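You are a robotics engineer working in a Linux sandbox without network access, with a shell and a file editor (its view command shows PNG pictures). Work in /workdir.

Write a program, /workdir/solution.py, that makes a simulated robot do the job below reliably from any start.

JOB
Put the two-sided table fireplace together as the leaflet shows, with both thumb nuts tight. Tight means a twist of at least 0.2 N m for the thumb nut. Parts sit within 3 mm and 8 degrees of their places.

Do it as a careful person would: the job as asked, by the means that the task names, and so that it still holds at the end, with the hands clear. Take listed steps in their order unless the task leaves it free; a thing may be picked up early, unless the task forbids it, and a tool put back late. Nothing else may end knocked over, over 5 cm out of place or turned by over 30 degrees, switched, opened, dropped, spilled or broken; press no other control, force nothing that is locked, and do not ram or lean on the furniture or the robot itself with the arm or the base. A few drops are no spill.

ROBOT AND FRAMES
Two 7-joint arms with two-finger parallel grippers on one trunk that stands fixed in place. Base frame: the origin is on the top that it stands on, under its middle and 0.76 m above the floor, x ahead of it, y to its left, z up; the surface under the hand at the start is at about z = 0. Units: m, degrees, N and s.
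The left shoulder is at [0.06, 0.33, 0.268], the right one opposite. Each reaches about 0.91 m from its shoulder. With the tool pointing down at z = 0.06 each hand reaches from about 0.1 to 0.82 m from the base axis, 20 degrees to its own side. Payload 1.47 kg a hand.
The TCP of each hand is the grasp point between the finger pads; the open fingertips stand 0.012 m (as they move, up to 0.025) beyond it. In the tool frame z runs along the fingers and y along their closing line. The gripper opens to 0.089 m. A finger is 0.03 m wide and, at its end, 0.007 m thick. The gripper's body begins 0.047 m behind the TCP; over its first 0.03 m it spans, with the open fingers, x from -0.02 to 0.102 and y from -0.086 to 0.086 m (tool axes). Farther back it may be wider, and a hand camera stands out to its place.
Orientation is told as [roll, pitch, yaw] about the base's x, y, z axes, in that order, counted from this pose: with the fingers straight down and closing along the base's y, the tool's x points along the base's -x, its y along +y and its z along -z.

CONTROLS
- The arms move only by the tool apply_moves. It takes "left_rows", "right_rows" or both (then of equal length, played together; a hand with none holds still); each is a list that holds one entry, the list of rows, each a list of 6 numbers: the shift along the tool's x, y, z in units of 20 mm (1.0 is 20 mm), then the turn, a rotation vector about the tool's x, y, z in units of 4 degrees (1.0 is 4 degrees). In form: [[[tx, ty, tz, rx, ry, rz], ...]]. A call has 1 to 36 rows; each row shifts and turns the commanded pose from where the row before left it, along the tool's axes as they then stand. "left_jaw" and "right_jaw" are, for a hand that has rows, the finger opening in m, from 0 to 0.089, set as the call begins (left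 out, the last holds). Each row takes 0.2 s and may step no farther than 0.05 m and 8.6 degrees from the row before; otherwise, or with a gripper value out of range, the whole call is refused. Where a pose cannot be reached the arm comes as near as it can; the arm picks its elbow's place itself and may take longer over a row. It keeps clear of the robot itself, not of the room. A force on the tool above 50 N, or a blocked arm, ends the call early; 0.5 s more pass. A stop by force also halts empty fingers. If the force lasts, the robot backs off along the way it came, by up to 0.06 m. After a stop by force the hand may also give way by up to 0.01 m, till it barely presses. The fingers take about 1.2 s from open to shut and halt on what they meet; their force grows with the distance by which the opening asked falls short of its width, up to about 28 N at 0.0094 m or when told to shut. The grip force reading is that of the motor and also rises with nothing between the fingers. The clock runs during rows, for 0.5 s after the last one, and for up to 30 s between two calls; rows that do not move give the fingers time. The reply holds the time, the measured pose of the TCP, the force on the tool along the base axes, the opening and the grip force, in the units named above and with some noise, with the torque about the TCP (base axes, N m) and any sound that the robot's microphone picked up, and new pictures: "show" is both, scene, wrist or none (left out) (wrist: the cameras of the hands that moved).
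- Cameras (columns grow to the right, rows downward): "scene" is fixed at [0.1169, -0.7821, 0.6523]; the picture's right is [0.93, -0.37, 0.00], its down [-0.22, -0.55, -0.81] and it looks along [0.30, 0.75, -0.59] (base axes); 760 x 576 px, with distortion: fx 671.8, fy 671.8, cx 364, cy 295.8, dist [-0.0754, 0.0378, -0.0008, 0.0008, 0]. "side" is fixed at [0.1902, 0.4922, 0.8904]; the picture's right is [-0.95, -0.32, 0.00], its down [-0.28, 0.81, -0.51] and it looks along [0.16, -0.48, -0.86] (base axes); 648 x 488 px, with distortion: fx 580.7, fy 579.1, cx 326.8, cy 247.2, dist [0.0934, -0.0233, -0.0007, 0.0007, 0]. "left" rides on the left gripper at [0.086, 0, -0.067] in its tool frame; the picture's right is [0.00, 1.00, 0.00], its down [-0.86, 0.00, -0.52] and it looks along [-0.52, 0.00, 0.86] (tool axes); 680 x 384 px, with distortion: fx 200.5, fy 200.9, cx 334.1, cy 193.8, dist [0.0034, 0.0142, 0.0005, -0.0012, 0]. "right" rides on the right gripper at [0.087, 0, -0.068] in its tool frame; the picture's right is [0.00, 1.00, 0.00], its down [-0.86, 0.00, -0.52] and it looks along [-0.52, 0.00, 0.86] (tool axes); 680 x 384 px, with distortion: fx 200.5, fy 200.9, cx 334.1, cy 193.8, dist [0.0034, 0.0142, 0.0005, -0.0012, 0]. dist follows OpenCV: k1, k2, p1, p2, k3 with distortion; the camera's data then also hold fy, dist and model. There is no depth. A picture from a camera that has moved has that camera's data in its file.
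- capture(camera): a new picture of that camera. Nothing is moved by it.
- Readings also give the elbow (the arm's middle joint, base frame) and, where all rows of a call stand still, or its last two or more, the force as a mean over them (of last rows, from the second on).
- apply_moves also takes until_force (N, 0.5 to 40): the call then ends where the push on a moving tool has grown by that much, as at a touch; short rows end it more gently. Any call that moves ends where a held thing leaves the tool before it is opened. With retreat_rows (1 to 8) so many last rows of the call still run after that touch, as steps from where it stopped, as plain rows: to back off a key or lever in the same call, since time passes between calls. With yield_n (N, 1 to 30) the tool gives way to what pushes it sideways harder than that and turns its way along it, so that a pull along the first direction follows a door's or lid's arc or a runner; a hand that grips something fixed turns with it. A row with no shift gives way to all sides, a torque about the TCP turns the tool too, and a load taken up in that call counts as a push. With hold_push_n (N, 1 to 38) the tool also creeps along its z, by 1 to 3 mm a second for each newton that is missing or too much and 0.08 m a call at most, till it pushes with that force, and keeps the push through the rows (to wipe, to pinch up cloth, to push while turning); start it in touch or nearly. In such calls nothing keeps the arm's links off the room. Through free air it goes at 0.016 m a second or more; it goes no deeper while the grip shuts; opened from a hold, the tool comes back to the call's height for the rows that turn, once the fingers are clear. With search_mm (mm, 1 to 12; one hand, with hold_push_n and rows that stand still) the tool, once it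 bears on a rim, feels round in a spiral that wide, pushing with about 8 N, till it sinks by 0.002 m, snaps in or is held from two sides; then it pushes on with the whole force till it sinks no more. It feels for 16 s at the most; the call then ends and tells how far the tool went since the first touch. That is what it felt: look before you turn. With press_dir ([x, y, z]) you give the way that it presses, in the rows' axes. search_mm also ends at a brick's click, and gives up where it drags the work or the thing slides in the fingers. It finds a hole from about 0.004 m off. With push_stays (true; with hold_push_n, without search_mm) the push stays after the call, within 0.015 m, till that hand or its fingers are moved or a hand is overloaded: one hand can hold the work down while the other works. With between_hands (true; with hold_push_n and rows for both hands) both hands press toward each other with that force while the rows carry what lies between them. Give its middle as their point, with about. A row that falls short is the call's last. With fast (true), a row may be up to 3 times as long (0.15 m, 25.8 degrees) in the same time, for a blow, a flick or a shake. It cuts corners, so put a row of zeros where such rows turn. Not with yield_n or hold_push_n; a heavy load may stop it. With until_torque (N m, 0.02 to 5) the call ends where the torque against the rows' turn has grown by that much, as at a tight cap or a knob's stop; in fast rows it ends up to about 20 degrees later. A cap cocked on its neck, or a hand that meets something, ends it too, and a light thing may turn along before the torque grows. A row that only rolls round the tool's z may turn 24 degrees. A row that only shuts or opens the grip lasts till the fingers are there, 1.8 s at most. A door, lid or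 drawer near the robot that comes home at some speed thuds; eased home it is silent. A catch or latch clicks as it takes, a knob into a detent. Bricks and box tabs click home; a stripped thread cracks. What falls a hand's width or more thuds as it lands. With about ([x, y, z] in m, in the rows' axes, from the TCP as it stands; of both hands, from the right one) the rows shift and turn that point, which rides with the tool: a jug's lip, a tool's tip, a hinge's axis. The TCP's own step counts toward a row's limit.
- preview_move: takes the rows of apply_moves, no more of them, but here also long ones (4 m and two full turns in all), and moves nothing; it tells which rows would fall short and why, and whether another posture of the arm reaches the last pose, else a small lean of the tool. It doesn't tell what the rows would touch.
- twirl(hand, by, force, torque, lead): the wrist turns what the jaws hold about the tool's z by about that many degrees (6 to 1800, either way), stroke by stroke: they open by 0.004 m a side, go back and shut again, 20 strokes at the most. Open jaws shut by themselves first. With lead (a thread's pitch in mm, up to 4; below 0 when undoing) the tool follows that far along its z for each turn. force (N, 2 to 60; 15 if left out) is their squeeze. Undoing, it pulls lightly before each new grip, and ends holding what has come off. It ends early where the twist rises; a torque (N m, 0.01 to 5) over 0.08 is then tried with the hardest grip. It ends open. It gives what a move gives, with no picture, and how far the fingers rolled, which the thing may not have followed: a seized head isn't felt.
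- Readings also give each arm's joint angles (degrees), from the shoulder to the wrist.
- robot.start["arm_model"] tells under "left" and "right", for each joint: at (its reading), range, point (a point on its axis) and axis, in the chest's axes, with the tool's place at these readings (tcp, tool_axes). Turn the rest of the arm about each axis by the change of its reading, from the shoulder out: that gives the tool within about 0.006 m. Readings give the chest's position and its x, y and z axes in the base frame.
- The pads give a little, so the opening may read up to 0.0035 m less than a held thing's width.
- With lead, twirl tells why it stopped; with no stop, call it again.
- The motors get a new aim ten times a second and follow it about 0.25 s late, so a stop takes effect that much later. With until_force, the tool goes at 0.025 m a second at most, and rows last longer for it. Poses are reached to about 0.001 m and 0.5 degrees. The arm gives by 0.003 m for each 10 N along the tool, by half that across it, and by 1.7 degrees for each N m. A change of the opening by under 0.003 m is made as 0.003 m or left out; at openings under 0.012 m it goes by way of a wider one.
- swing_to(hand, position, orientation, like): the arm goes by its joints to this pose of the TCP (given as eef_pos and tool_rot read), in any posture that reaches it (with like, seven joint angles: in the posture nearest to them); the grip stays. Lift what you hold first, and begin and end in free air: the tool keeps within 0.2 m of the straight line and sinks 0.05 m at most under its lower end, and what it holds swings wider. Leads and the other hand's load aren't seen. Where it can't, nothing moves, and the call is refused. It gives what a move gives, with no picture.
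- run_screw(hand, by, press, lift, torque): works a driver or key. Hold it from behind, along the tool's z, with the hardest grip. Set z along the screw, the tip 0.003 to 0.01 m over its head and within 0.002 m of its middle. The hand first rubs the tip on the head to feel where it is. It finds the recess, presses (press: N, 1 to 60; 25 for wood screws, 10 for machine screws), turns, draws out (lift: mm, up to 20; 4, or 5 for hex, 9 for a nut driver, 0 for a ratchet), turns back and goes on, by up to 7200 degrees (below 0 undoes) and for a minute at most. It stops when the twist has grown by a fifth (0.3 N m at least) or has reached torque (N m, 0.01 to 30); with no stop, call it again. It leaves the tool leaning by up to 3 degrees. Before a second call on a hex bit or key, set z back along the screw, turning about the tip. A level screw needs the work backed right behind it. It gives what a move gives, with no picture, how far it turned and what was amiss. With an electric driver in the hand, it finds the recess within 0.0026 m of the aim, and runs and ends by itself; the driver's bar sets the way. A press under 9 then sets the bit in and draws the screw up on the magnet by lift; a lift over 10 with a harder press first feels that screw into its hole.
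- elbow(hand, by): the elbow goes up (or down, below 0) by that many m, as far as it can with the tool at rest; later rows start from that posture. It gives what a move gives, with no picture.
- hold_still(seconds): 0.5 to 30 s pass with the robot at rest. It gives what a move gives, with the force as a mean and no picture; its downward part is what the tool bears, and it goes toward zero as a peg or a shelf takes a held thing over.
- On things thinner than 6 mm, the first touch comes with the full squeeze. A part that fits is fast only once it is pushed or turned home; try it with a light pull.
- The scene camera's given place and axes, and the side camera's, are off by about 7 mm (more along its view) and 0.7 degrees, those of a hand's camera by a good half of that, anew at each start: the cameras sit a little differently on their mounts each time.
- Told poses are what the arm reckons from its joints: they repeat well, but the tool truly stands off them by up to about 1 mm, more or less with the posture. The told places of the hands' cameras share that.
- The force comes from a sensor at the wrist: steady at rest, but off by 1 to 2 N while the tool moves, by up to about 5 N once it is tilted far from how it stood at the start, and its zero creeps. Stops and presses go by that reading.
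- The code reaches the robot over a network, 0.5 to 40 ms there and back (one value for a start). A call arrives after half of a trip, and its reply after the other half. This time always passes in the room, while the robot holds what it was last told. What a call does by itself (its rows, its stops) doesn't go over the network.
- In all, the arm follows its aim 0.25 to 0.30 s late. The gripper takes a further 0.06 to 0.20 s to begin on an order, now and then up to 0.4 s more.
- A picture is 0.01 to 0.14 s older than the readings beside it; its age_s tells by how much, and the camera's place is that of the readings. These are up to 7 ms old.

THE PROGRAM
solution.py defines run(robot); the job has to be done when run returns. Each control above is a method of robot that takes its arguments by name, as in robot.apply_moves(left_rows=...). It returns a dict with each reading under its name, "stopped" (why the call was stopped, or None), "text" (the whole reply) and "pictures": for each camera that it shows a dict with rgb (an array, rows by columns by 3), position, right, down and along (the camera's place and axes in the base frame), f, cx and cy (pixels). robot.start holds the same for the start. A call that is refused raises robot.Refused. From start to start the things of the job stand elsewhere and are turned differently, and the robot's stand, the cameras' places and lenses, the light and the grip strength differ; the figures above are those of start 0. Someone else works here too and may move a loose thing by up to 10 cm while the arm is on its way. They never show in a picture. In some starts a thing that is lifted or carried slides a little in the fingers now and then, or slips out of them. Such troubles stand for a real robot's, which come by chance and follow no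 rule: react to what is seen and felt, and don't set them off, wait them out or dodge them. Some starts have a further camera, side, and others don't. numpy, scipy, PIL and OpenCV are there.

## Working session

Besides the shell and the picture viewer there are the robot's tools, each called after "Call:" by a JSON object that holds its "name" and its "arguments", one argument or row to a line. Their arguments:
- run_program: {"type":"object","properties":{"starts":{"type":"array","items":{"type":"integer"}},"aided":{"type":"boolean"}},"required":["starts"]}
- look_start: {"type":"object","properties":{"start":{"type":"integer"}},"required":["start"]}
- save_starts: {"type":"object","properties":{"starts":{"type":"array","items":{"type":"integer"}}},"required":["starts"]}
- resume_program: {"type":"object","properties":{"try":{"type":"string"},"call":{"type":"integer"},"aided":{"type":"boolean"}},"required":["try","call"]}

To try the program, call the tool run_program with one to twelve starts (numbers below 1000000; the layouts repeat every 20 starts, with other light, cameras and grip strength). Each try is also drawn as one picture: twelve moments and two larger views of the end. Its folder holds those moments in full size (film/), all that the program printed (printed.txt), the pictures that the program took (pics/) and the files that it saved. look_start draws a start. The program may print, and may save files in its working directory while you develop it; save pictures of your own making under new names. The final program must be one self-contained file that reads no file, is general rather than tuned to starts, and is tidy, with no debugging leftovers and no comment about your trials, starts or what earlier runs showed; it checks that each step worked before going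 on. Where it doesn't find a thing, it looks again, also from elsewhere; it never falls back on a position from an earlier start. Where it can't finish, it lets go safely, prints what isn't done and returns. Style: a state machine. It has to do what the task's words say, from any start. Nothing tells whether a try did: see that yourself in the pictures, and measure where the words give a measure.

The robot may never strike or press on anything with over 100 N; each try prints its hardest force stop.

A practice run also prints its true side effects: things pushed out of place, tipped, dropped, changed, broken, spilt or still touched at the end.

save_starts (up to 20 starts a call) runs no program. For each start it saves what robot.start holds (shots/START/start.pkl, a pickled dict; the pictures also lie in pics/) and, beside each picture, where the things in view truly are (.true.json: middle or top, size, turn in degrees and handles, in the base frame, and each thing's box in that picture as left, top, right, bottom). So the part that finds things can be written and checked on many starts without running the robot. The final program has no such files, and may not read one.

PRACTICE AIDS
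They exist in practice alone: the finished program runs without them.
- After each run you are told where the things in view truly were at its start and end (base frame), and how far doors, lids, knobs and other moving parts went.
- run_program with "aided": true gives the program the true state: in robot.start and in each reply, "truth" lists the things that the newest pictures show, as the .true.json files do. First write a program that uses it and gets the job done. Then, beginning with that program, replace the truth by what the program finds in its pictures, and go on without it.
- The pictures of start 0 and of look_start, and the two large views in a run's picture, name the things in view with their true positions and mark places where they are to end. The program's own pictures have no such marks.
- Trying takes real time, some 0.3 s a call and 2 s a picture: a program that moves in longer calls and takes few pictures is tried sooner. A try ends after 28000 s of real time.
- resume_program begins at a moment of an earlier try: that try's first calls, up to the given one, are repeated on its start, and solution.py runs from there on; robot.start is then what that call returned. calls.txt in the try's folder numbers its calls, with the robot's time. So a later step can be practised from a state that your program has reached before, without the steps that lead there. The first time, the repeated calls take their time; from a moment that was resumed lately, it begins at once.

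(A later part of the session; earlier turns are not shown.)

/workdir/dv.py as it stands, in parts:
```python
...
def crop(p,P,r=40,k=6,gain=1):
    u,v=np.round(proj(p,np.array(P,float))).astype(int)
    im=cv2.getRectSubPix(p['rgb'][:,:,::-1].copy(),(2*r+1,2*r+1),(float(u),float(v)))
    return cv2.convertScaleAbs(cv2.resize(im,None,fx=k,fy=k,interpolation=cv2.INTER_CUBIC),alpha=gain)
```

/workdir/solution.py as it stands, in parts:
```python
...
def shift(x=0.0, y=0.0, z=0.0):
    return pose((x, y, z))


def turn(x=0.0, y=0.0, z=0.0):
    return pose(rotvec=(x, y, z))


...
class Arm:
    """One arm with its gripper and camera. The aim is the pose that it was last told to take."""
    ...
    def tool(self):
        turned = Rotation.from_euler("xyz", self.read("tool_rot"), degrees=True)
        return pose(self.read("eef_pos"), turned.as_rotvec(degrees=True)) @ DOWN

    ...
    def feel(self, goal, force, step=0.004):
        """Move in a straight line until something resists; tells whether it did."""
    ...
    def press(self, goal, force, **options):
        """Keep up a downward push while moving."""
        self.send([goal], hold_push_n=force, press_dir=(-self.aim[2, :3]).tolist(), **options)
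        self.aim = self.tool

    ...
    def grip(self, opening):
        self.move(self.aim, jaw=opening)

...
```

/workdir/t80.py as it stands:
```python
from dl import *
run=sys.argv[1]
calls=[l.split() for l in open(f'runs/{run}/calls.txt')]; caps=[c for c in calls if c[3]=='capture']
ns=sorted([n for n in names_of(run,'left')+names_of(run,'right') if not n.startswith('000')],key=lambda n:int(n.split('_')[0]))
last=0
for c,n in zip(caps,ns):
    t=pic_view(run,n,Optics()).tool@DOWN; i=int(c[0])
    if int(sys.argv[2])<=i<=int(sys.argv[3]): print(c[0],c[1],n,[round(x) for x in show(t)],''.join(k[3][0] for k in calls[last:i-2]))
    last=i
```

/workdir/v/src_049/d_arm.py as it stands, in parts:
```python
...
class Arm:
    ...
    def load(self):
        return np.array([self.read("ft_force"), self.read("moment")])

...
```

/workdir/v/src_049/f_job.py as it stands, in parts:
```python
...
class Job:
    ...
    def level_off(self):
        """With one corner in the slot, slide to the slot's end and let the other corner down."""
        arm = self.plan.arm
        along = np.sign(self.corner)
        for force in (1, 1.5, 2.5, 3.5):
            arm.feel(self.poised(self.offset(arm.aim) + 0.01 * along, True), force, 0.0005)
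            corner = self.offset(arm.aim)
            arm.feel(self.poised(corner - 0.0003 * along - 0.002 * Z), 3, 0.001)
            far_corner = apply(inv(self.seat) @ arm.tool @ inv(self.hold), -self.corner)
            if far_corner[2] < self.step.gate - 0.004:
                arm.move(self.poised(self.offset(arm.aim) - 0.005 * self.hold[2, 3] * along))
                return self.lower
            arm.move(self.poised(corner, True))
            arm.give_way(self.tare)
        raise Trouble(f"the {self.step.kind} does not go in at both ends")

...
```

```bash
cd /workdir; cmp solution.py v/final_049.py && echo same; python t80.py 049_start62 440 600; grep -c twirl runs/049_start*/calls.txt; tail -75 runs/049_start62/calls.txt | tr '\n' ';'
```

```text
same
451 826.3 491_right [329, -34, 150, 0, 0, -91] aaaaaaaaaaaaaaaaaaaaaaaaaaaaaaaaaa
459 837.9 499_right [328, -33, 150, 0, 0, -90] aaaaaa
463 841.8 503_right [329, -33, 205, 0, 0, -90] aa
466 844.7 506_right [340, -354, 204, 0, 0, -90] s
470 853.7 510_right [340, -354, 87, 0, 0, -90] aa
478 865.9 519_right [309, -34, 236, 0, 0, 180] aaaaas
482 872.4 523_right [370, -34, 221, 0, 0, 180] aa
491 887.1 532_right [370, -34, 241, 0, 0, 180] aaaaaaa
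494 891.5 535_right [277, -256, 241, 0, 0, -171] s
498 901.4 539_right [277, -256, 56, 0, 0, -171] aa
506 912.9 548_right [408, -180, 248, 0, 0, -50] aaaaas
510 918.8 552_right [368, -134, 196, 0, 0, -50] aa
529 1131.4 574_right [369, -134, 242, 0, 0, 138] aaaaaaaataataataa
532 1138.0 577_right [208, -276, 241, 0, -15, -161] s
536 1147.7 581_right [209, -275, 56, 0, -15, -161] aa
544 1159.0 589_right [221, -36, 247, 0, -15, 10] aaaaas
553 1186.6 598_right [228, -34, 241, 0, 0, 100] aaaaaas
557 1197.2 603_right [229, -34, 53, 0, 0, 100] aa
565 1211.5 611_right [420, 36, 248, 0, 0, -30] aaaaas
569 1218.3 615_right [369, 66, 197, 0, 0, -30] aa
593 1408.7 641_right [366, 66, 241, 0, 0, 103] aaaaaaaaaaaaataataataa
runs/049_start61/calls.txt:6
runs/049_start62/calls.txt:6
runs/049_start64/calls.txt:6
runs/049_start65/calls.txt:6
runs/049_start80/calls.txt:6
521 999.6 s apply_moves;522 1061.7 s twirl;523 1062.5 s apply_moves;524 1063.2 s apply_moves;525 1127.5 s twirl;526 1129.6 s apply_moves;527 1130.4 s apply_moves;528 1131.4 s hold_still;529 1131.4 s capture;530 1136.9 s swing_to;531 1137.9 s hold_still;532 1138.0 s capture;533 1138.8 s apply_moves;534 1146.7 s apply_moves;535 1147.7 s hold_still;536 1147.7 s capture;537 1148.7 s apply_moves;538 1150.7 s apply_moves;539 1152.0 s apply_moves;540 1153.4 s apply_moves;541 1155.0 s apply_moves;542 1157.9 s swing_to;543 1159.0 s hold_still;544 1159.0 s capture;545 1159.8 s apply_moves;546 1168.7 s apply_moves;547 1171.2 s apply_moves;548 1172.7 s apply_moves;549 1175.4 s apply_moves;550 1177.1 s apply_moves;551 1185.6 s swing_to;552 1186.6 s hold_still;553 1186.6 s capture;554 1188.0 s apply_moves;555 1196.2 s apply_moves;556 1197.2 s hold_still;557 1197.2 s capture;558 1198.2 s apply_moves;559 1200.4 s apply_moves;560 1201.7 s apply_moves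;561 1203.3 s apply_moves;562 1205.0 s apply_moves;563 1210.5 s swing_to;564 1211.5 s hold_still;565 1211.5 s capture;566 1213.9 s apply_moves;567 1217.3 s apply_moves;568 1218.3 s hold_still;569 1218.3 s capture;570 1219.4 s apply_moves;571 1224.4 s apply_moves;572 1225.8 s apply_moves;573 1228.3 s apply_moves;574 1229.8 s apply_moves;575 1231.8 s apply_moves;576 1238.9 s apply_moves;577 1240.4 s apply_moves;578 1241.5 s apply_moves;579 1243.8 s apply_moves;580 1245.2 s apply_moves;581 1246.0 s apply_moves;582 1246.7 s apply_moves;583 1311.4 s twirl;584 1312.1 s apply_moves;585 1312.9 s apply_moves;586 1374.6 s twirl;587 1375.4 s apply_moves;588 1376.1 s apply_moves;589 1404.7 s twirl;590 1406.9 s apply_moves;591 1407.7 s apply_moves;592 1408.7 s hold_still;593 1408.7 s capture;594 1409.5 s apply_moves;595 1415.4 s swing_to;
```

```bash
cd /workdir && cat build.sh && cat > /tmp/diag.py <<'E'


def run(robot):
    arm = Arm(robot, "right")
    def say(tag):
        r = arm.reading
        print(tag, np.round(arm.tool[:3, 3] * 1000, 1), r["right_tool_rot"], r["right_ft_force"], r["right_moment"], r["right_grip_width"], r.get("stopped"))
    print(robot.start.get("text", "")[:900])
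    say("start")
    arm.press(arm.aim @ turn(z=32), 5); say("turn")
    for _ in range(2):
        arm.feel(shift(z=0.008) @ arm.aim, 5, 0.0005); say("pull")
    arm.grip(0.034); say("open")
E
cat v/final_049.py /tmp/diag.py > solution.py
```

```text
#!/bin/bash
cd /workdir; cat src/[a-w]_*.py "$@" > solution.py; python3 -m py_compile solution.py && wc -l solution.py
```

Call:
{"name": "resume_program", "arguments": {
  "try": "049_start62",
  "call": 576
}}

```text
start 62: the program ran to its end; ended at 1245 s after 4 calls; force stops 1, the hardest at 50 N; side effects: none; picture: runs/050_start62/film.png
truly, at the start (base frame, m): burner middle [0.403, 0.227, 0.035], turned -89.0 degrees; brown log middle [0.461, 0.225, 0.014], turned -93.0 degrees; white log middle [0.245, -0.22, 0.014], turned 0.0 degrees; sandstone block middle [0.206, 0.279, 0.023], turned -3.0 degrees; sandstone block middle [0.343, 0.205, 0.023], turned 86.0 degrees; slate block middle [0.204, 0.183, 0.023], turned -1.0 degrees; slate block middle [0.276, 0.277, 0.023], turned 0.0 degrees; sandstone block middle [0.346, 0.276, 0.023], turned 1.0 degrees; sandstone block middle [0.274, 0.181, 0.023], turned 2.0 degrees; glass pane middle [0.415, -0.215, 0.066], turned 0.0 degrees; glass pane middle [0.415, -0.257, 0.066], turned 0.0 degrees; fireplace hood middle [0.34, -0.355, 0.029], turned 0.0 degrees; thumb nut middle [0.203, -0.279, 0.013], turned 112.0 degrees; thumb nut middle [0.278, -0.257, 0.013], turned -97.0 degrees; kettle lid middle [0.484, 0.446, 0.215], turned to -0.0 degrees (shut 0.0, open 82.0); leaflet middle [0.617, -0.036, 0.133], turned -91.0 degrees
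truly, at the end (base frame, m): burner middle [0.368, -0.035, 0.05], turned -90.0 degrees; brown log middle [0.368, -0.035, 0.059], turned -89.0 degrees; white log middle [0.369, -0.036, 0.077], turned -90.0 degrees; sandstone block middle [0.367, 0.065, 0.126], turned 90.0 degrees; sandstone block middle [0.367, 0.065, 0.054], turned -89.0 degrees; slate block middle [0.367, 0.066, 0.09], turned 91.0 degrees; slate block middle [0.369, -0.134, 0.09], turned 90.0 degrees; sandstone block middle [0.369, -0.135, 0.054], turned 91.0 degrees; sandstone block middle [0.369, -0.135, 0.126], turned 90.0 degrees; glass pane middle [0.328, -0.034, 0.081], turned -90.0 degrees; glass pane middle [0.408, -0.034, 0.081], turned -89.0 degrees; fireplace hood middle [0.368, -0.034, 0.168], turned -90.0 degrees; thumb nut middle [0.367, 0.066, 0.162], turned 129.0 degrees; thumb nut middle [0.369, -0.134, 0.156], turned 7.0 degrees; fireplace plinth middle [0.368, -0.034, 0.078], turned -90.0 degrees; fireplace parts tray middle [0.335, 0.228, 0.006], turned -91.0 degrees
truly, parts that move: kettle lid turns from 0 (shut) to 82 (open) degrees: -0 at the start, -0 to -0 on the way, -0 at the end
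t: 1238.9
left_eef_pos: [0.346, 0.4953, 0.4204]
left_tool_rot: [-0.2, 0.1, 89.8]
left_ft_force: [-0.4, -0.3, 0.5]
left_mean force: [-0.35, -0.35, 0.39]
left_moment: [0.03, -0.05, 0.01]
left_grip_width: 0.0484
left_grasp_force: 0.1
left_joint angles: [-30.8, -25.6, 0.5, 109.7, 0.4, 95.7, -120.5]
left_elbow: [-0.0079, 0.289, 0.555]
right_eef_pos: [0.365, 0.0661, 0.1854]
right_tool_rot: [1.0, 0.0, -29.7]
right_ft_force: [-3.3, -0.5, 1.4]
right_mean force: [0.26, -0.01, 7.39]
right_moment: [-0.11, 0.32, -0.04]
right_grip_width: 0.0256
right_grasp_force: 28.3
right_joint angles: [50.8, 7.5, 1.6, 115.4, -0.1, 56.1, -97.8]
right_elbow: [0.1161, -0.2588, 0.552]
right joints allow a turn about the tool's z of: [270.0, -80.0]
the right tool went since the first touch: [-0.0051, 0.0005, -0.002]
chest position: [0.0002, -0.0002, 0.2679]
chest axes: [[1.0, 0.0, 0.0], [0.0, 1.0, 0.0], [0.0, 0.0, 1.0]]
start [365.   66.1 185.4] [1.0, 0.0, -29.7] [-3.3, -0.5, 1.4] [-0.11, 0.32, -0.04] 0.0256 stopped in row 1 (right hand): the force on the tool passed its limit at 50 N (the readings are from after the stop); the commanded pose is now the measured one
turn [366.1  66.8 185.3] [1.1, 0.6, -61.7] [-2.9, 0.2, 3.3] [-0.19, 0.31, -0.01] 0.0256 None
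pull [366.2  66.8 185.3] [1.0, 0.8, -61.6] [-1.5, 1.9, 0.8] [-0.03, 0.15, -0.03] 0.0256 stopped in row 3 (right hand): the force on the tool changed by as much as was asked; the commanded pose now lies on the row's line, as far along as the tool got
pull [366.1  66.8 185.3] [1.1, 0.6, -61.9] [-1.4, 1.9, 0.3] [-0.03, 0.18, -0.02] 0.0256 stopped in row 9 (right hand): the force on the tool changed by as much as was asked; the commanded pose now lies on the row's line, as far along as the tool got
open [367.9  66.2 185.4] [1.6, 0.8, -61.8] [0.6, 0.6, -0.1] [-0.09, 0.11, -0.03] 0.0336 None
```

```bash
cd /workdir && sed -i 's/- 0.005 \* self.hold\[2, 3\] \* along/- 0.01 * self.hold[2, 3] * along/' src/f_job.py && ./build.sh && diff v/final_049.py solution.py; cp solution.py v/final_051.py; tail -5 solution.py
```

```text
1824 solution.py
1648c1648
<                 arm.move(self.poised(self.offset(arm.aim) - 0.005 * self.hold[2, 3] * along))
---
>                 arm.move(self.poised(self.offset(arm.aim) - 0.01 * self.hold[2, 3] * along))
        print("Not done: " + ", ".join(left) if left else "The fireplace is put together and both nuts are tight.")


def run(robot):
    Job(robot).run()
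```

Call:
{"name": "run_program", "arguments": {
  "starts": [66,58,71,73,75]
}}

```text
start 66: the program ran to its end; ended at 1434 s after 574 calls; force stops 0; side effects: none; picture: runs/051_start66/film.png
truly, at the start (base frame, m): burner middle [0.45, 0.251, 0.035], turned -90.0 degrees; brown log middle [0.497, 0.278, 0.014], turned -92.0 degrees; white log middle [0.295, -0.17, 0.014], turned 0.0 degrees; sandstone block middle [0.241, 0.328, 0.023], turned -2.0 degrees; sandstone block middle [0.38, 0.231, 0.023], turned -1.0 degrees; slate block middle [0.239, 0.214, 0.023], turned -176.0 degrees; slate block middle [0.311, 0.328, 0.023], turned 1.0 degrees; sandstone block middle [0.381, 0.327, 0.023], turned 2.0 degrees; sandstone block middle [0.31, 0.232, 0.023], turned 3.0 degrees; glass pane middle [0.465, -0.165, 0.066], turned 0.0 degrees; glass pane middle [0.465, -0.207, 0.066], turned 0.0 degrees; fireplace hood middle [0.39, -0.305, 0.029], turned 0.0 degrees; thumb nut middle [0.262, -0.219, 0.013], turned 90.0 degrees; thumb nut middle [0.332, -0.219, 0.013], turned 90.0 degrees; fireplace plinth middle [0.42, 0.015, 0.078], turned -90.0 degrees; kettle lid middle [0.534, 0.496, 0.215], turned to -0.0 degrees (shut 0.0, open 82.0)
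truly, at the end (base frame, m): burner middle [0.419, 0.015, 0.05], turned -90.0 degrees; brown log middle [0.42, 0.015, 0.059], turned 90.0 degrees; white log middle [0.42, 0.015, 0.077], turned 90.0 degrees; sandstone block middle [0.42, 0.116, 0.126], turned 90.0 degrees; sandstone block middle [0.419, 0.115, 0.054], turned 90.0 degrees; slate block middle [0.42, 0.115, 0.09], turned -90.0 degrees; slate block middle [0.42, -0.085, 0.09], turned 90.0 degrees; sandstone block middle [0.42, -0.085, 0.126], turned 90.0 degrees; sandstone block middle [0.42, -0.085, 0.054], turned 90.0 degrees; glass pane middle [0.38, 0.016, 0.081], turned -90.0 degrees; glass pane middle [0.46, 0.016, 0.081], turned -90.0 degrees; fireplace hood middle [0.42, 0.015, 0.168], turned -90.0 degrees; thumb nut middle [0.42, -0.085, 0.156], turned 177.0 degrees; thumb nut middle [0.419, 0.115, 0.156], turned -174.0 degrees; kettle lid middle [0.534, 0.496, 0.215], turned to -0.0 degrees (shut 0.0, open 82.0); water jug middle [0.29, 0.57, 0.105], turned 110.0 degrees
truly, parts that move: kettle lid turns from 0 (shut) to 82 (open) degrees: -0 at the start, -0 to -0 on the way, -0 at the end
approach: the brown log does not lie as it was seen
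The fireplace is put together and both nuts are tight.

start 58: the program ran to its end; ended at 1543 s after 632 calls; force stops 0; side effects: none; picture: runs/051_start58/film.png
truly, at the start (base frame, m): burner middle [0.458, 0.183, 0.035], turned -88.0 degrees; brown log middle [0.516, 0.183, 0.014], turned -92.0 degrees; white log middle [0.295, -0.27, 0.014], turned 0.0 degrees; sandstone block middle [0.26, 0.231, 0.023], turned -2.0 degrees; sandstone block middle [0.4, 0.135, 0.023], turned -1.0 degrees; slate block middle [0.267, 0.148, 0.023], turned 23.0 degrees; slate block middle [0.33, 0.231, 0.023], turned 1.0 degrees; sandstone block middle [0.4, 0.231, 0.023], turned 2.0 degrees; sandstone block middle [0.33, 0.135, 0.023], turned 3.0 degrees; glass pane middle [0.465, -0.265, 0.066], turned 0.0 degrees; glass pane middle [0.465, -0.307, 0.066], turned 0.0 degrees; fireplace hood middle [0.39, -0.405, 0.029], turned 0.0 degrees; thumb nut middle [0.262, -0.319, 0.013], turned 90.0 degrees; thumb nut middle [0.364, -0.324, 0.013], turned 131.0 degrees; fireplace plinth middle [0.42, -0.085, 0.078], turned -90.0 degrees; fireplace parts tray middle [0.39, -0.353, 0.012], turned -90.0 degrees
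truly, at the end (base frame, m): burner middle [0.418, -0.084, 0.05], turned -89.0 degrees; brown log middle [0.419, -0.084, 0.059], turned -89.0 degrees; white log middle [0.419, -0.084, 0.077], turned -89.0 degrees; sandstone block middle [0.418, 0.016, 0.126], turned 91.0 degrees; sandstone block middle [0.419, -0.185, 0.054], turned 91.0 degrees; slate block middle [0.418, 0.015, 0.09], turned 91.0 degrees; slate block middle [0.42, -0.185, 0.09], turned 91.0 degrees; sandstone block middle [0.418, 0.015, 0.054], turned 91.0 degrees; sandstone block middle [0.42, -0.184, 0.126], turned 91.0 degrees; glass pane middle [0.378, -0.084, 0.081], turned 91.0 degrees; glass pane middle [0.458, -0.083, 0.081], turned 91.0 degrees; fireplace hood middle [0.419, -0.084, 0.168], turned -89.0 degrees; thumb nut middle [0.417, 0.016, 0.156], turned -172.0 degrees; thumb nut middle [0.42, -0.184, 0.156], turned -143.0 degrees; kettle lid middle [0.534, 0.396, 0.215], turned to -0.0 degrees (shut 0.0, open 82.0); water jug middle [0.29, 0.47, 0.105], turned 110.0 degrees
truly, parts that move: kettle lid turns from 0 (shut) to 82 (open) degrees: -0 at the start, -0 to -0 on the way, -0 at the end
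carry: the left hand did not get where it was sent (stopped in row 5 (left hand): the held thing left the tool; the commanded pose is now the measured one)
carry: the left hand did not get where it was sent (stopped in row 1 (left hand): the held thing left the tool; the commanded pose is now the measured one)
carry: the right hand did not get where it was sent (stopped in row 4 (right hand): the held thing left the tool; the commanded pose is now the measured one)
carry: the right hand did not get where it was sent (stopped in row 1 (right hand): the held thing left the tool; the commanded pose is now the measured one)
The fireplace is put together and both nuts are tight.

start 71: the program ran to its end; ended at 1305 s after 551 calls; force stops 0; side effects: none; picture: runs/051_start71/film.png
truly, at the start (base frame, m): burner middle [0.45, 0.196, 0.035], turned 95.0 degrees; brown log middle [0.504, 0.174, 0.014], turned -92.0 degrees; white log middle [0.292, -0.305, 0.014], turned -1.0 degrees; sandstone block middle [0.248, 0.223, 0.023], turned -2.0 degrees; sandstone block middle [0.388, 0.126, 0.023], turned -1.0 degrees; slate block middle [0.248, 0.127, 0.023], turned 0.0 degrees; slate block middle [0.318, 0.222, 0.023], turned 1.0 degrees; sandstone block middle [0.388, 0.222, 0.023], turned 2.0 degrees; sandstone block middle [0.318, 0.126, 0.023], turned 3.0 degrees; glass pane middle [0.463, -0.304, 0.066], turned -1.0 degrees; glass pane middle [0.462, -0.346, 0.066], turned -1.0 degrees; fireplace hood middle [0.384, -0.442, 0.029], turned -1.0 degrees; thumb nut middle [0.258, -0.353, 0.013], turned 89.0 degrees; thumb nut middle [0.3, -0.343, 0.013], turned -1.0 degrees; kettle lid middle [0.534, 0.396, 0.215], turned to -0.0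 degrees (shut 0.0, open 82.0); fireplace parts tray middle [0.378, 0.174, 0.006], turned -90.0 degrees
truly, at the end (base frame, m): burner middle [0.42, -0.085, 0.05], turned 90.0 degrees; brown log middle [0.42, -0.085, 0.059], turned -90.0 degrees; white log middle [0.42, -0.084, 0.077], turned -91.0 degrees; sandstone block middle [0.42, 0.015, 0.126], turned -90.0 degrees; sandstone block middle [0.42, -0.185, 0.126], turned -90.0 degrees; slate block middle [0.421, -0.185, 0.09], turned 90.0 degrees; slate block middle [0.421, 0.015, 0.09], turned 89.0 degrees; sandstone block middle [0.42, -0.185, 0.054], turned 90.0 degrees; sandstone block middle [0.42, 0.015, 0.054], turned 90.0 degrees; glass pane middle [0.38, -0.084, 0.081], turned 90.0 degrees; glass pane middle [0.457, -0.084, 0.081], turned 90.0 degrees; fireplace hood middle [0.42, -0.086, 0.168], turned -90.0 degrees; thumb nut middle [0.42, 0.015, 0.156], turned 60.0 degrees; thumb nut middle [0.42, -0.185, 0.156], turned 72.0 degrees; kettle lid middle [0.534, 0.396, 0.215], turned to -0.0 degrees (shut 0.0, open 82.0); water jug middle [0.29, 0.47, 0.105], turned 110.0 degrees
truly, parts that move: kettle lid turns from 0 (shut) to 82 (open) degrees: -0 at the start, -0 to -0 on the way, -0 at the end
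The fireplace is put together and both nuts are tight.

start 73: the program ran to its end; ended at 1591 s after 620 calls; force stops 0; side effects: none; picture: runs/051_start73/film.png
truly, at the start (base frame, m): burner middle [0.408, 0.233, 0.035], turned -88.0 degrees; brown log middle [0.466, 0.233, 0.014], turned -92.0 degrees; white log middle [0.245, -0.22, 0.014], turned 0.0 degrees; sandstone block middle [0.21, 0.281, 0.023], turned -2.0 degrees; sandstone block middle [0.35, 0.185, 0.023], turned -1.0 degrees; slate block middle [0.21, 0.185, 0.023], turned 0.0 degrees; slate block middle [0.277, 0.296, 0.023], turned 98.0 degrees; sandstone block middle [0.35, 0.281, 0.023], turned 2.0 degrees; sandstone block middle [0.28, 0.185, 0.023], turned 3.0 degrees; glass pane middle [0.415, -0.216, 0.066], turned 0.0 degrees; glass pane middle [0.415, -0.258, 0.066], turned 0.0 degrees; fireplace hood middle [0.34, -0.355, 0.029], turned 0.0 degrees; thumb nut middle [0.212, -0.269, 0.013], turned 90.0 degrees; thumb nut middle [0.282, -0.269, 0.013], turned 90.0 degrees; fireplace plinth middle [0.37, -0.035, 0.078], turned -90.0 degrees; leaflet middle [0.614, -0.057, 0.133], turned -91.0 degrees
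truly, at the end (base frame, m): burner middle [0.37, -0.035, 0.05], turned -90.0 degrees; brown log middle [0.37, -0.036, 0.059], turned -90.0 degrees; white log middle [0.371, -0.035, 0.077], turned -90.0 degrees; sandstone block middle [0.37, 0.065, 0.126], turned -90.0 degrees; sandstone block middle [0.369, -0.134, 0.054], turned 90.0 degrees; slate block middle [0.37, -0.134, 0.09], turned 90.0 degrees; slate block middle [0.37, 0.065, 0.09], turned 89.0 degrees; sandstone block middle [0.37, 0.066, 0.054], turned 90.0 degrees; sandstone block middle [0.37, -0.135, 0.126], turned 90.0 degrees; glass pane middle [0.33, -0.034, 0.081], turned -90.0 degrees; glass pane middle [0.41, -0.034, 0.081], turned -90.0 degrees; fireplace hood middle [0.37, -0.036, 0.168], turned -90.0 degrees; thumb nut middle [0.37, 0.065, 0.156], turned 57.0 degrees; thumb nut middle [0.37, -0.135, 0.156], turned 169.0 degrees; kettle lid middle [0.484, 0.446, 0.215], turned to -0.0 degrees (shut 0.0, open 82.0); water jug middle [0.24, 0.52, 0.105], turned 110.0 degrees
truly, parts that move: kettle lid turns from 0 (shut) to 82 (open) degrees: -0 at the start, -0 to -0 on the way, -0 at the end
carry: the left hand did not get where it was sent (stopped in row 4 (left hand): the held thing left the tool; the commanded pose is now the measured one)
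The fireplace is put together and both nuts are tight.

start 75: the program ran to its end; ended at 1499 s after 573 calls; force stops 0; side effects: none; picture: runs/051_start75/film.png
truly, at the start (base frame, m): burner middle [0.408, 0.233, 0.035], turned -88.0 degrees; brown log middle [0.466, 0.195, 0.014], turned 100.0 degrees; white log middle [0.245, -0.22, 0.014], turned 0.0 degrees; sandstone block middle [0.21, 0.281, 0.023], turned -2.0 degrees; sandstone block middle [0.35, 0.185, 0.023], turned -1.0 degrees; slate block middle [0.21, 0.185, 0.023], turned 0.0 degrees; slate block middle [0.274, 0.307, 0.023], turned -178.0 degrees; sandstone block middle [0.337, 0.253, 0.023], turned 93.0 degrees; sandstone block middle [0.28, 0.185, 0.023], turned 3.0 degrees; glass pane middle [0.415, -0.215, 0.066], turned 0.0 degrees; glass pane middle [0.415, -0.257, 0.066], turned 0.0 degrees; fireplace hood middle [0.34, -0.355, 0.029], turned 0.0 degrees; thumb nut middle [0.212, -0.269, 0.013], turned 90.0 degrees; thumb nut middle [0.312, -0.277, 0.013], turned -17.0 degrees; kettle lid middle [0.484, 0.446, 0.215], turned to -0.0 degrees (shut 0.0, open 82.0); kettle middle [0.457, 0.454, 0.114], turned 165.0 degrees
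truly, at the end (base frame, m): burner middle [0.37, -0.035, 0.05], turned -90.0 degrees; brown log middle [0.37, -0.036, 0.059], turned 90.0 degrees; white log middle [0.37, -0.035, 0.077], turned -90.0 degrees; sandstone block middle [0.37, 0.065, 0.126], turned 90.0 degrees; sandstone block middle [0.37, -0.135, 0.054], turned 90.0 degrees; slate block middle [0.37, 0.065, 0.09], turned 90.0 degrees; slate block middle [0.369, -0.134, 0.09], turned -90.0 degrees; sandstone block middle [0.37, -0.135, 0.126], turned 90.0 degrees; sandstone block middle [0.37, 0.065, 0.054], turned -90.0 degrees; glass pane middle [0.333, -0.034, 0.081], turned -90.0 degrees; glass pane middle [0.41, -0.034, 0.081], turned -90.0 degrees; fireplace hood middle [0.37, -0.035, 0.168], turned -90.0 degrees; thumb nut middle [0.37, 0.065, 0.156], turned -17.0 degrees; thumb nut middle [0.37, -0.135, 0.156], turned 79.0 degrees; kettle lid middle [0.484, 0.446, 0.215], turned to -0.0 degrees (shut 0.0, open 82.0); water jug middle [0.24, 0.52, 0.105], turned 110.0 degrees
truly, parts that move: kettle lid turns from 0 (shut) to 82 (open) degrees: -0 at the start, -0 to -0 on the way, -0 at the end
The fireplace is put together and both nuts are tight.
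```

```bash
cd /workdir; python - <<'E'
from PIL import Image
import glob
runs=sorted(glob.glob('runs/042_*')+glob.glob('runs/043_*')+glob.glob('runs/041_start4[124]')+glob.glob('runs/041_start39'))
print(runs)
W,H=380,190
m=Image.new('RGB',(3*int(W*1.7),4*int(H*1.7)))
for i,r in enumerate(runs):
    im=Image.open(r+'/film.png').convert('RGB').crop((110,680,110+W,680+H)).resize((int(W*1.7),int(H*1.7)),Image.LANCZOS)
    m.paste(im,((i%3)*int(W*1.7),(i//3)*int(H*1.7)))
m.save('v/m.png')
E
for r in 049_start65 051_start71 051_start75 051_start66 043_start49 043_start56; do echo $r; python t80.py $r 300 520 | awk '$6=="150," || $6=="149," || $6=="151,"' ; done; grep -n "CORNER_FIRST" src/*.py; grep -n -A16 "^def .*pane" src/b_shapes.py; python - <<'E'
import json,glob
f=sorted(glob.glob('/workdir/shots/0/pics/*.true.json'))[0]
d=json.load(open(f))
for t in (d if isinstance(d,list) else d.get('things',d)):
    if 'pane' in str(t) or 'plinth' in str(t): print(t)
E
```

```text
['runs/041_start39', 'runs/041_start41', 'runs/041_start42', 'runs/041_start44', 'runs/042_start45', 'runs/042_start46', 'runs/042_start48', 'runs/043_start47', 'runs/043_start49', 'runs/043_start56', 'runs/043_start60', 'runs/043_start63']
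049_start65
377 677.9 414_right [458, -83, 151, 0, 0, -90] aaaaaaaaaaaaaa
051_start71
362 670.9 398_right [459, -82, 151, 0, 0, -90] aaaaaaaaaaaaa
370 682.8 406_right [459, -84, 151, 0, 0, -90] aaaaaa
409 742.4 447_right [378, -84, 151, 1, 0, -90] aaaaaaaaaaaaaa
417 754.1 455_right [378, -84, 151, 0, 0, -90] aaaaaa
425 766.0 464_right [378, -84, 150, 0, 0, -90] aaaaaa
433 777.6 472_right [377, -85, 151, 0, 0, -90] aaaaaa
441 789.2 480_right [378, -84, 151, 0, 0, -90] aaaaaa
051_start75
420 783.6 460_right [330, -34, 151, 0, 0, -90] aaaaaaaaaaaaaaaaaaaaaa
428 795.4 468_right [330, -34, 151, 0, 0, -90] aaaaaa
051_start66
463 949.9 503_right [379, 15, 151, 0, 0, -90] aaaaaaaaaa
043_start49
388 723.8 429_right [409, -35, 151, 0, 0, -90] aaaaaaaaaaaaa
427 784.9 469_right [329, -34, 151, 0, 0, -90] aaaaaaaaaaaaaa
435 796.5 477_right [328, -36, 151, 0, 0, -90] aaaaaa
043_start56
354 653.0 392_right [461, 17, 151, 0, 0, -90] aaaaaaaaaaaaaa
392 714.4 432_right [380, 17, 151, 0, 0, -90] aaaaaaaaaaaaa
src/e_plan.py:12:CORNER_FIRST = {"burner": 0.055, "glass pane": 0.07}
src/f_job.py:89:        return -np.sign(self.hold[0, 0]) * CORNER_FIRST.get(self.step.kind, 0) * X
190:def pane_shape():
191-    shape = Shape(PANE_HEIGHT - 0.003, bevel=0.001)
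192-    shape.prism(rectangle(0.07, 0.0032, PANE_HEIGHT), 0.0085, foot=1, dark=1, rim=True, key=True)
193-    shape.stress_ends(10)
194-    shape.box(0.07, 0.003, PANE_HEIGHT - 0.0085, PANE_HEIGHT)
195-    shape.box(0.07, 0.002, 0, PANE_HEIGHT - 0.0085)
196-    shape.paint(patch(span(0.065, 14), [0], [PANE_HEIGHT - 0.001]), (-1.1, -0.35), (-0.1, 0.1))
197-    return shape
198-
199-
200-def hood_shape():
201-    shape = Shape(HOOD_PLATE, spacing=0.004)
202-    shape.prism(rectangle(0.122, 0.047, HOOD_PLATE), HOOD_PLATE, weight=0.7, foot=1, dark=1, rim=True, key=True)
203-    shape.prism(rectangle(0.017, 0.017, HOOD_HEIGHT), 0.02, weight=1.5, foot=0)
204-    shape.hole(rectangle(0.0575, 0.0414, HOOD_PLATE), dark=0)
205-    shape.box(0.122, 0.047, 0, HOOD_PLATE)
206-    shape.box(0.036, 0.029, 0, 0.016)
{'name': 'glass pane', 'centre': [0.464, -0.211, 0.066], 'size': [0.14, 0.006, 0.121], 'yaw': -1.0, 'tilt': 2, 'foot_top_z': [0.005, 0.126], 'box': [-45, 127, 118, 237]}
{'name': 'glass pane', 'centre': [0.464, -0.253, 0.066], 'size': [0.14, 0.006, 0.121], 'yaw': -1.0, 'tilt': 2, 'foot_top_z': [0.005, 0.126], 'box': [-49, 124, 96, 237]}
{'name': 'fireplace plinth', 'centre': [0.42, -0.035, 0.078], 'size': [0.26, 0.12, 0.155], 'yaw': -90.0, 'tilt': 0, 'foot_top_z': [0.0, 0.155], 'box': [14, 103, 264, 181]}
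```

View /workdir/v/m.png

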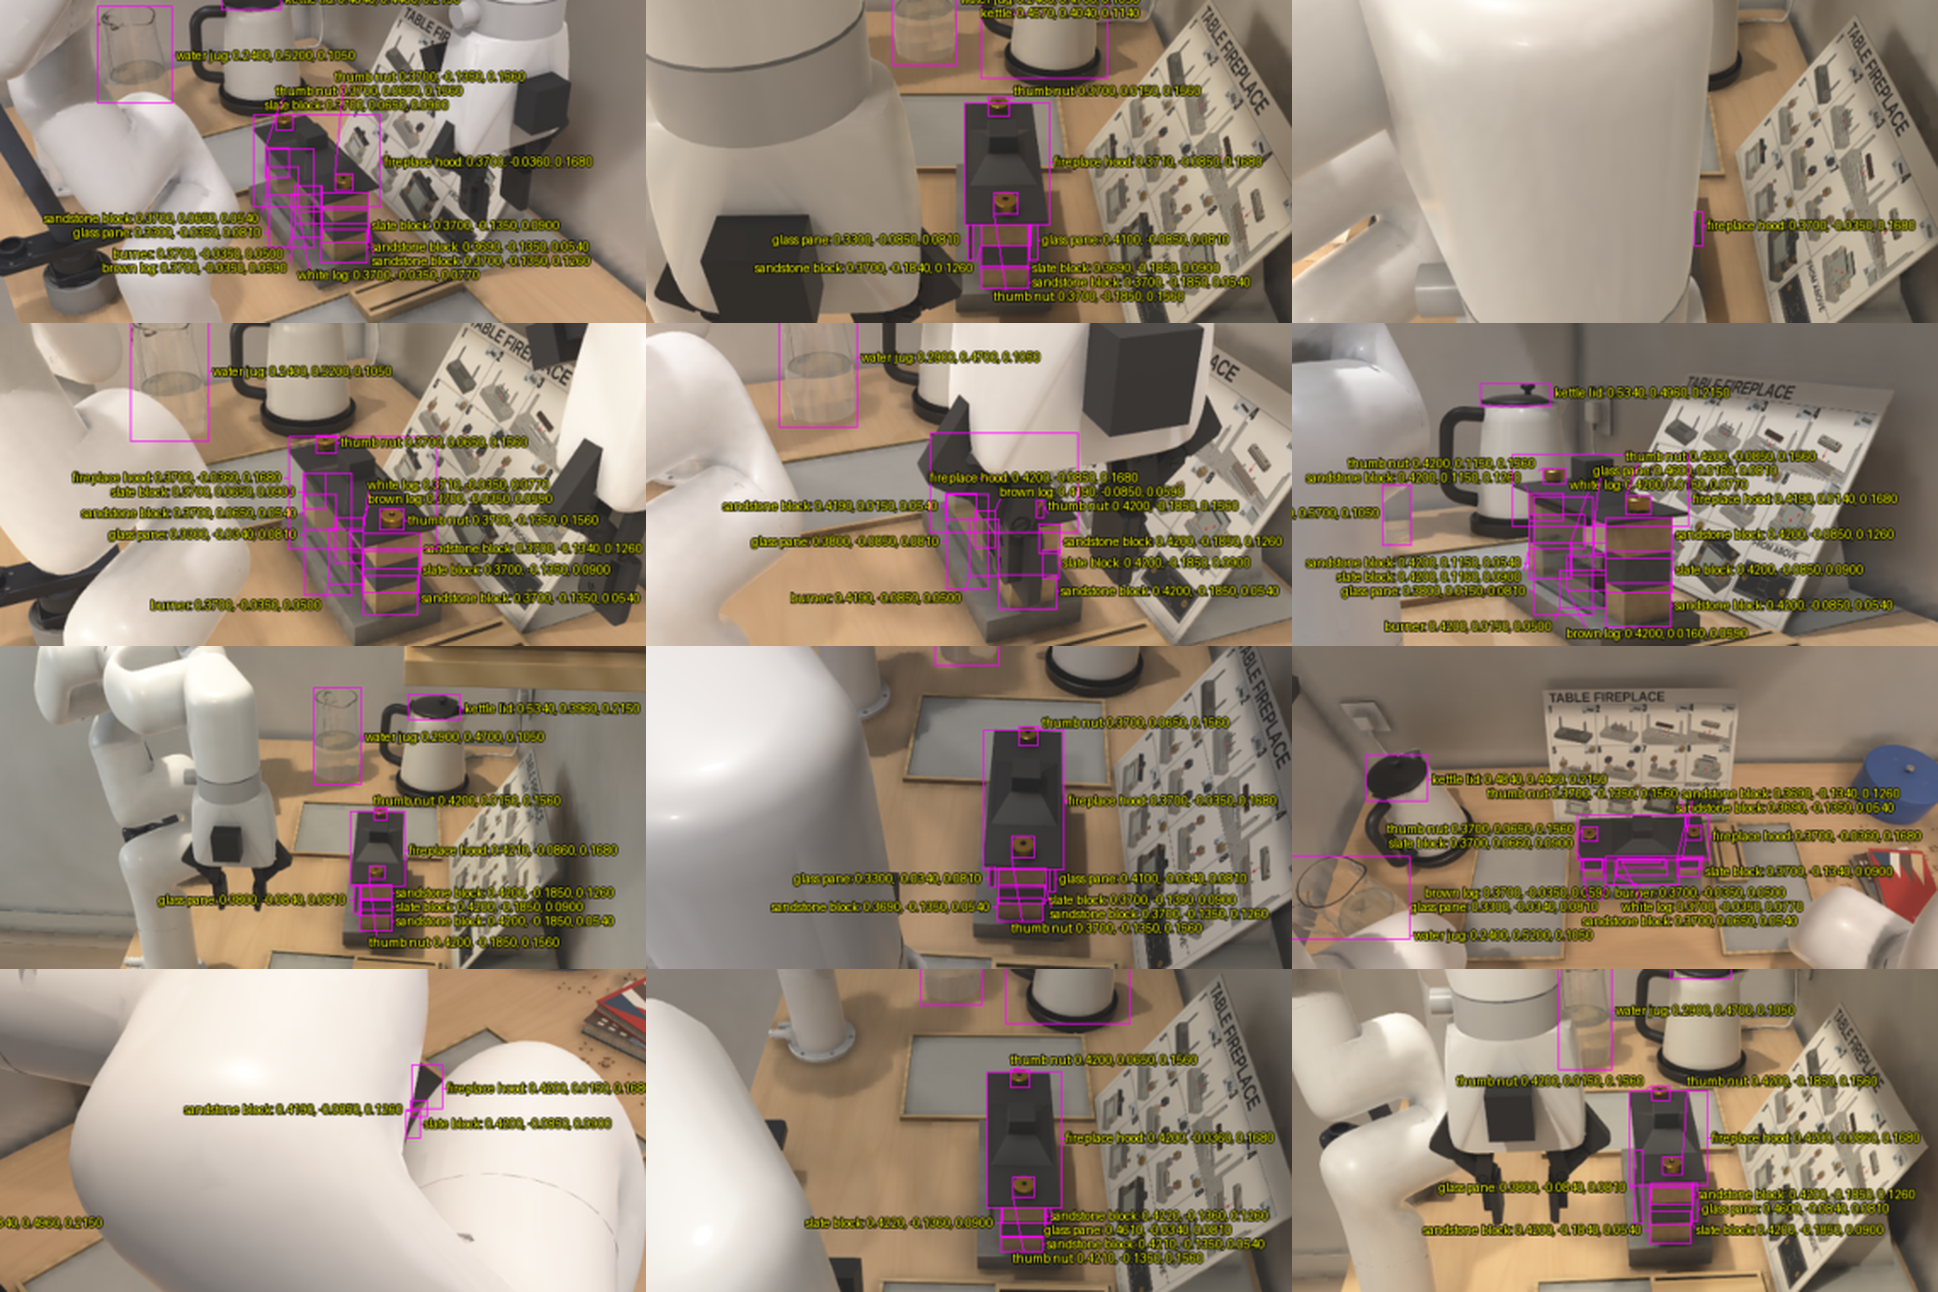

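```bash
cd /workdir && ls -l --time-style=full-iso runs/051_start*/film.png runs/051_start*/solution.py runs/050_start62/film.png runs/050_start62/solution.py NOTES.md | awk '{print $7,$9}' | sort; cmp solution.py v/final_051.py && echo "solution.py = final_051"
```

```text
00:00:00.000000000 runs/050_start62/film.png
00:00:00.000000000 runs/051_start58/film.png
00:00:00.000000000 runs/051_start66/film.png
00:00:00.000000000 runs/051_start71/film.png
00:00:00.000000000 runs/051_start73/film.png
00:00:00.000000000 runs/051_start75/film.png
16:18:00.498930304 runs/050_start62/solution.py
16:54:33.828324604 runs/051_start75/solution.py
16:54:38.359587215 runs/051_start66/solution.py
16:54:39.504736254 runs/051_start71/solution.py
16:54:40.793072026 runs/051_start58/solution.py
16:55:14.241773800 runs/051_start73/solution.py
19:55:08.444520762 NOTES.md
solution.py = final_051
```

```bash
cd /workdir; find runs/051_* -newermt '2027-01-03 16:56' -printf '%TT %p\n' | sort | sed -n '1p;$p'; ls -ld --time-style=full-iso runs runs/051_* | awk '{print $7,$9}'; ls -ltd --time-style=full-iso /tmp/bash_jobs.*/* | head -6 | awk '{print $7,$9}'
```

```text
17:34:25.8956352130 runs/051_start71/pics
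17:42:35.8881853370 runs/051_start73
16:55:14.228065480 runs
17:39:20.332177088 runs/051_start58
17:37:05.780171413 runs/051_start66
17:35:03.400166251 runs/051_start71
17:42:35.888185337 runs/051_start73
17:39:09.748176642 runs/051_start75
19:55:37.690241468 /tmp/bash_jobs.1000/cfa8db3ae955
07:53:23.058694213 /tmp/bash_jobs.1000/1a7997109537
```

```bash
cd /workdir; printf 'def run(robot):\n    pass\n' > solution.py
```

```text
(no output)
```

Call:
{"name": "resume_program", "arguments": {
  "try": "051_start66",
  "call": 1
}}

```text
start 66: the program ran to its end; ended at 1 s after 0 calls; force stops 0; side effects: none; picture: runs/052_start66/film.png
truly, at the start (base frame, m): burner middle [0.45, 0.251, 0.035], turned -90.0 degrees; brown log middle [0.497, 0.278, 0.014], turned -92.0 degrees; white log middle [0.295, -0.17, 0.014], turned 0.0 degrees; sandstone block middle [0.241, 0.328, 0.023], turned -2.0 degrees; sandstone block middle [0.38, 0.231, 0.023], turned -1.0 degrees; slate block middle [0.239, 0.214, 0.023], turned -176.0 degrees; slate block middle [0.311, 0.328, 0.023], turned 1.0 degrees; sandstone block middle [0.381, 0.327, 0.023], turned 2.0 degrees; sandstone block middle [0.31, 0.232, 0.023], turned 3.0 degrees; glass pane middle [0.465, -0.165, 0.066], turned 0.0 degrees; glass pane middle [0.465, -0.207, 0.066], turned 0.0 degrees; fireplace hood middle [0.39, -0.305, 0.029], turned 0.0 degrees; thumb nut middle [0.262, -0.219, 0.013], turned 90.0 degrees; thumb nut middle [0.332, -0.219, 0.013], turned 90.0 degrees; fireplace plinth middle [0.42, 0.015, 0.078], turned -90.0 degrees; kettle lid middle [0.534, 0.496, 0.215], turned to -0.0 degrees (shut 0.0, open 82.0)
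truly, at the end (base frame, m): burner middle [0.45, 0.251, 0.035], turned -90.0 degrees; brown log middle [0.497, 0.278, 0.014], turned -92.0 degrees; white log middle [0.295, -0.17, 0.014], turned 0.0 degrees; sandstone block middle [0.241, 0.328, 0.023], turned -2.0 degrees; sandstone block middle [0.38, 0.231, 0.023], turned -1.0 degrees; slate block middle [0.239, 0.214, 0.023], turned -176.0 degrees; slate block middle [0.311, 0.328, 0.023], turned 1.0 degrees; sandstone block middle [0.381, 0.327, 0.023], turned 2.0 degrees; sandstone block middle [0.31, 0.232, 0.023], turned 3.0 degrees; glass pane middle [0.465, -0.165, 0.066], turned 0.0 degrees; glass pane middle [0.465, -0.207, 0.066], turned 0.0 degrees; fireplace hood middle [0.39, -0.305, 0.029], turned 0.0 degrees; thumb nut middle [0.262, -0.219, 0.013], turned 90.0 degrees; thumb nut middle [0.332, -0.219, 0.013], turned 90.0 degrees; fireplace plinth middle [0.42, 0.015, 0.078], turned -90.0 degrees; kettle lid middle [0.534, 0.496, 0.215], turned to -0.0 degrees (shut 0.0, open 82.0)
truly, parts that move: kettle lid turns from 0 (shut) to 82 (open) degrees: -0 at the start, -0 to -0 on the way, -0 at the end
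```

```bash
cd /workdir && cp v/final_051.py solution.py && wc -l solution.py
```

```text
1824 solution.py
```

```bash
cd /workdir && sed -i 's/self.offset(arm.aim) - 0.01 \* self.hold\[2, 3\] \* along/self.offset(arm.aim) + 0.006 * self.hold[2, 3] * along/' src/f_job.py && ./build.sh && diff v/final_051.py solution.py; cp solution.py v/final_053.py
```

```text
1824 solution.py
1648c1648
<                 arm.move(self.poised(self.offset(arm.aim) - 0.01 * self.hold[2, 3] * along))
---
>                 arm.move(self.poised(self.offset(arm.aim) + 0.006 * self.hold[2, 3] * along))
```

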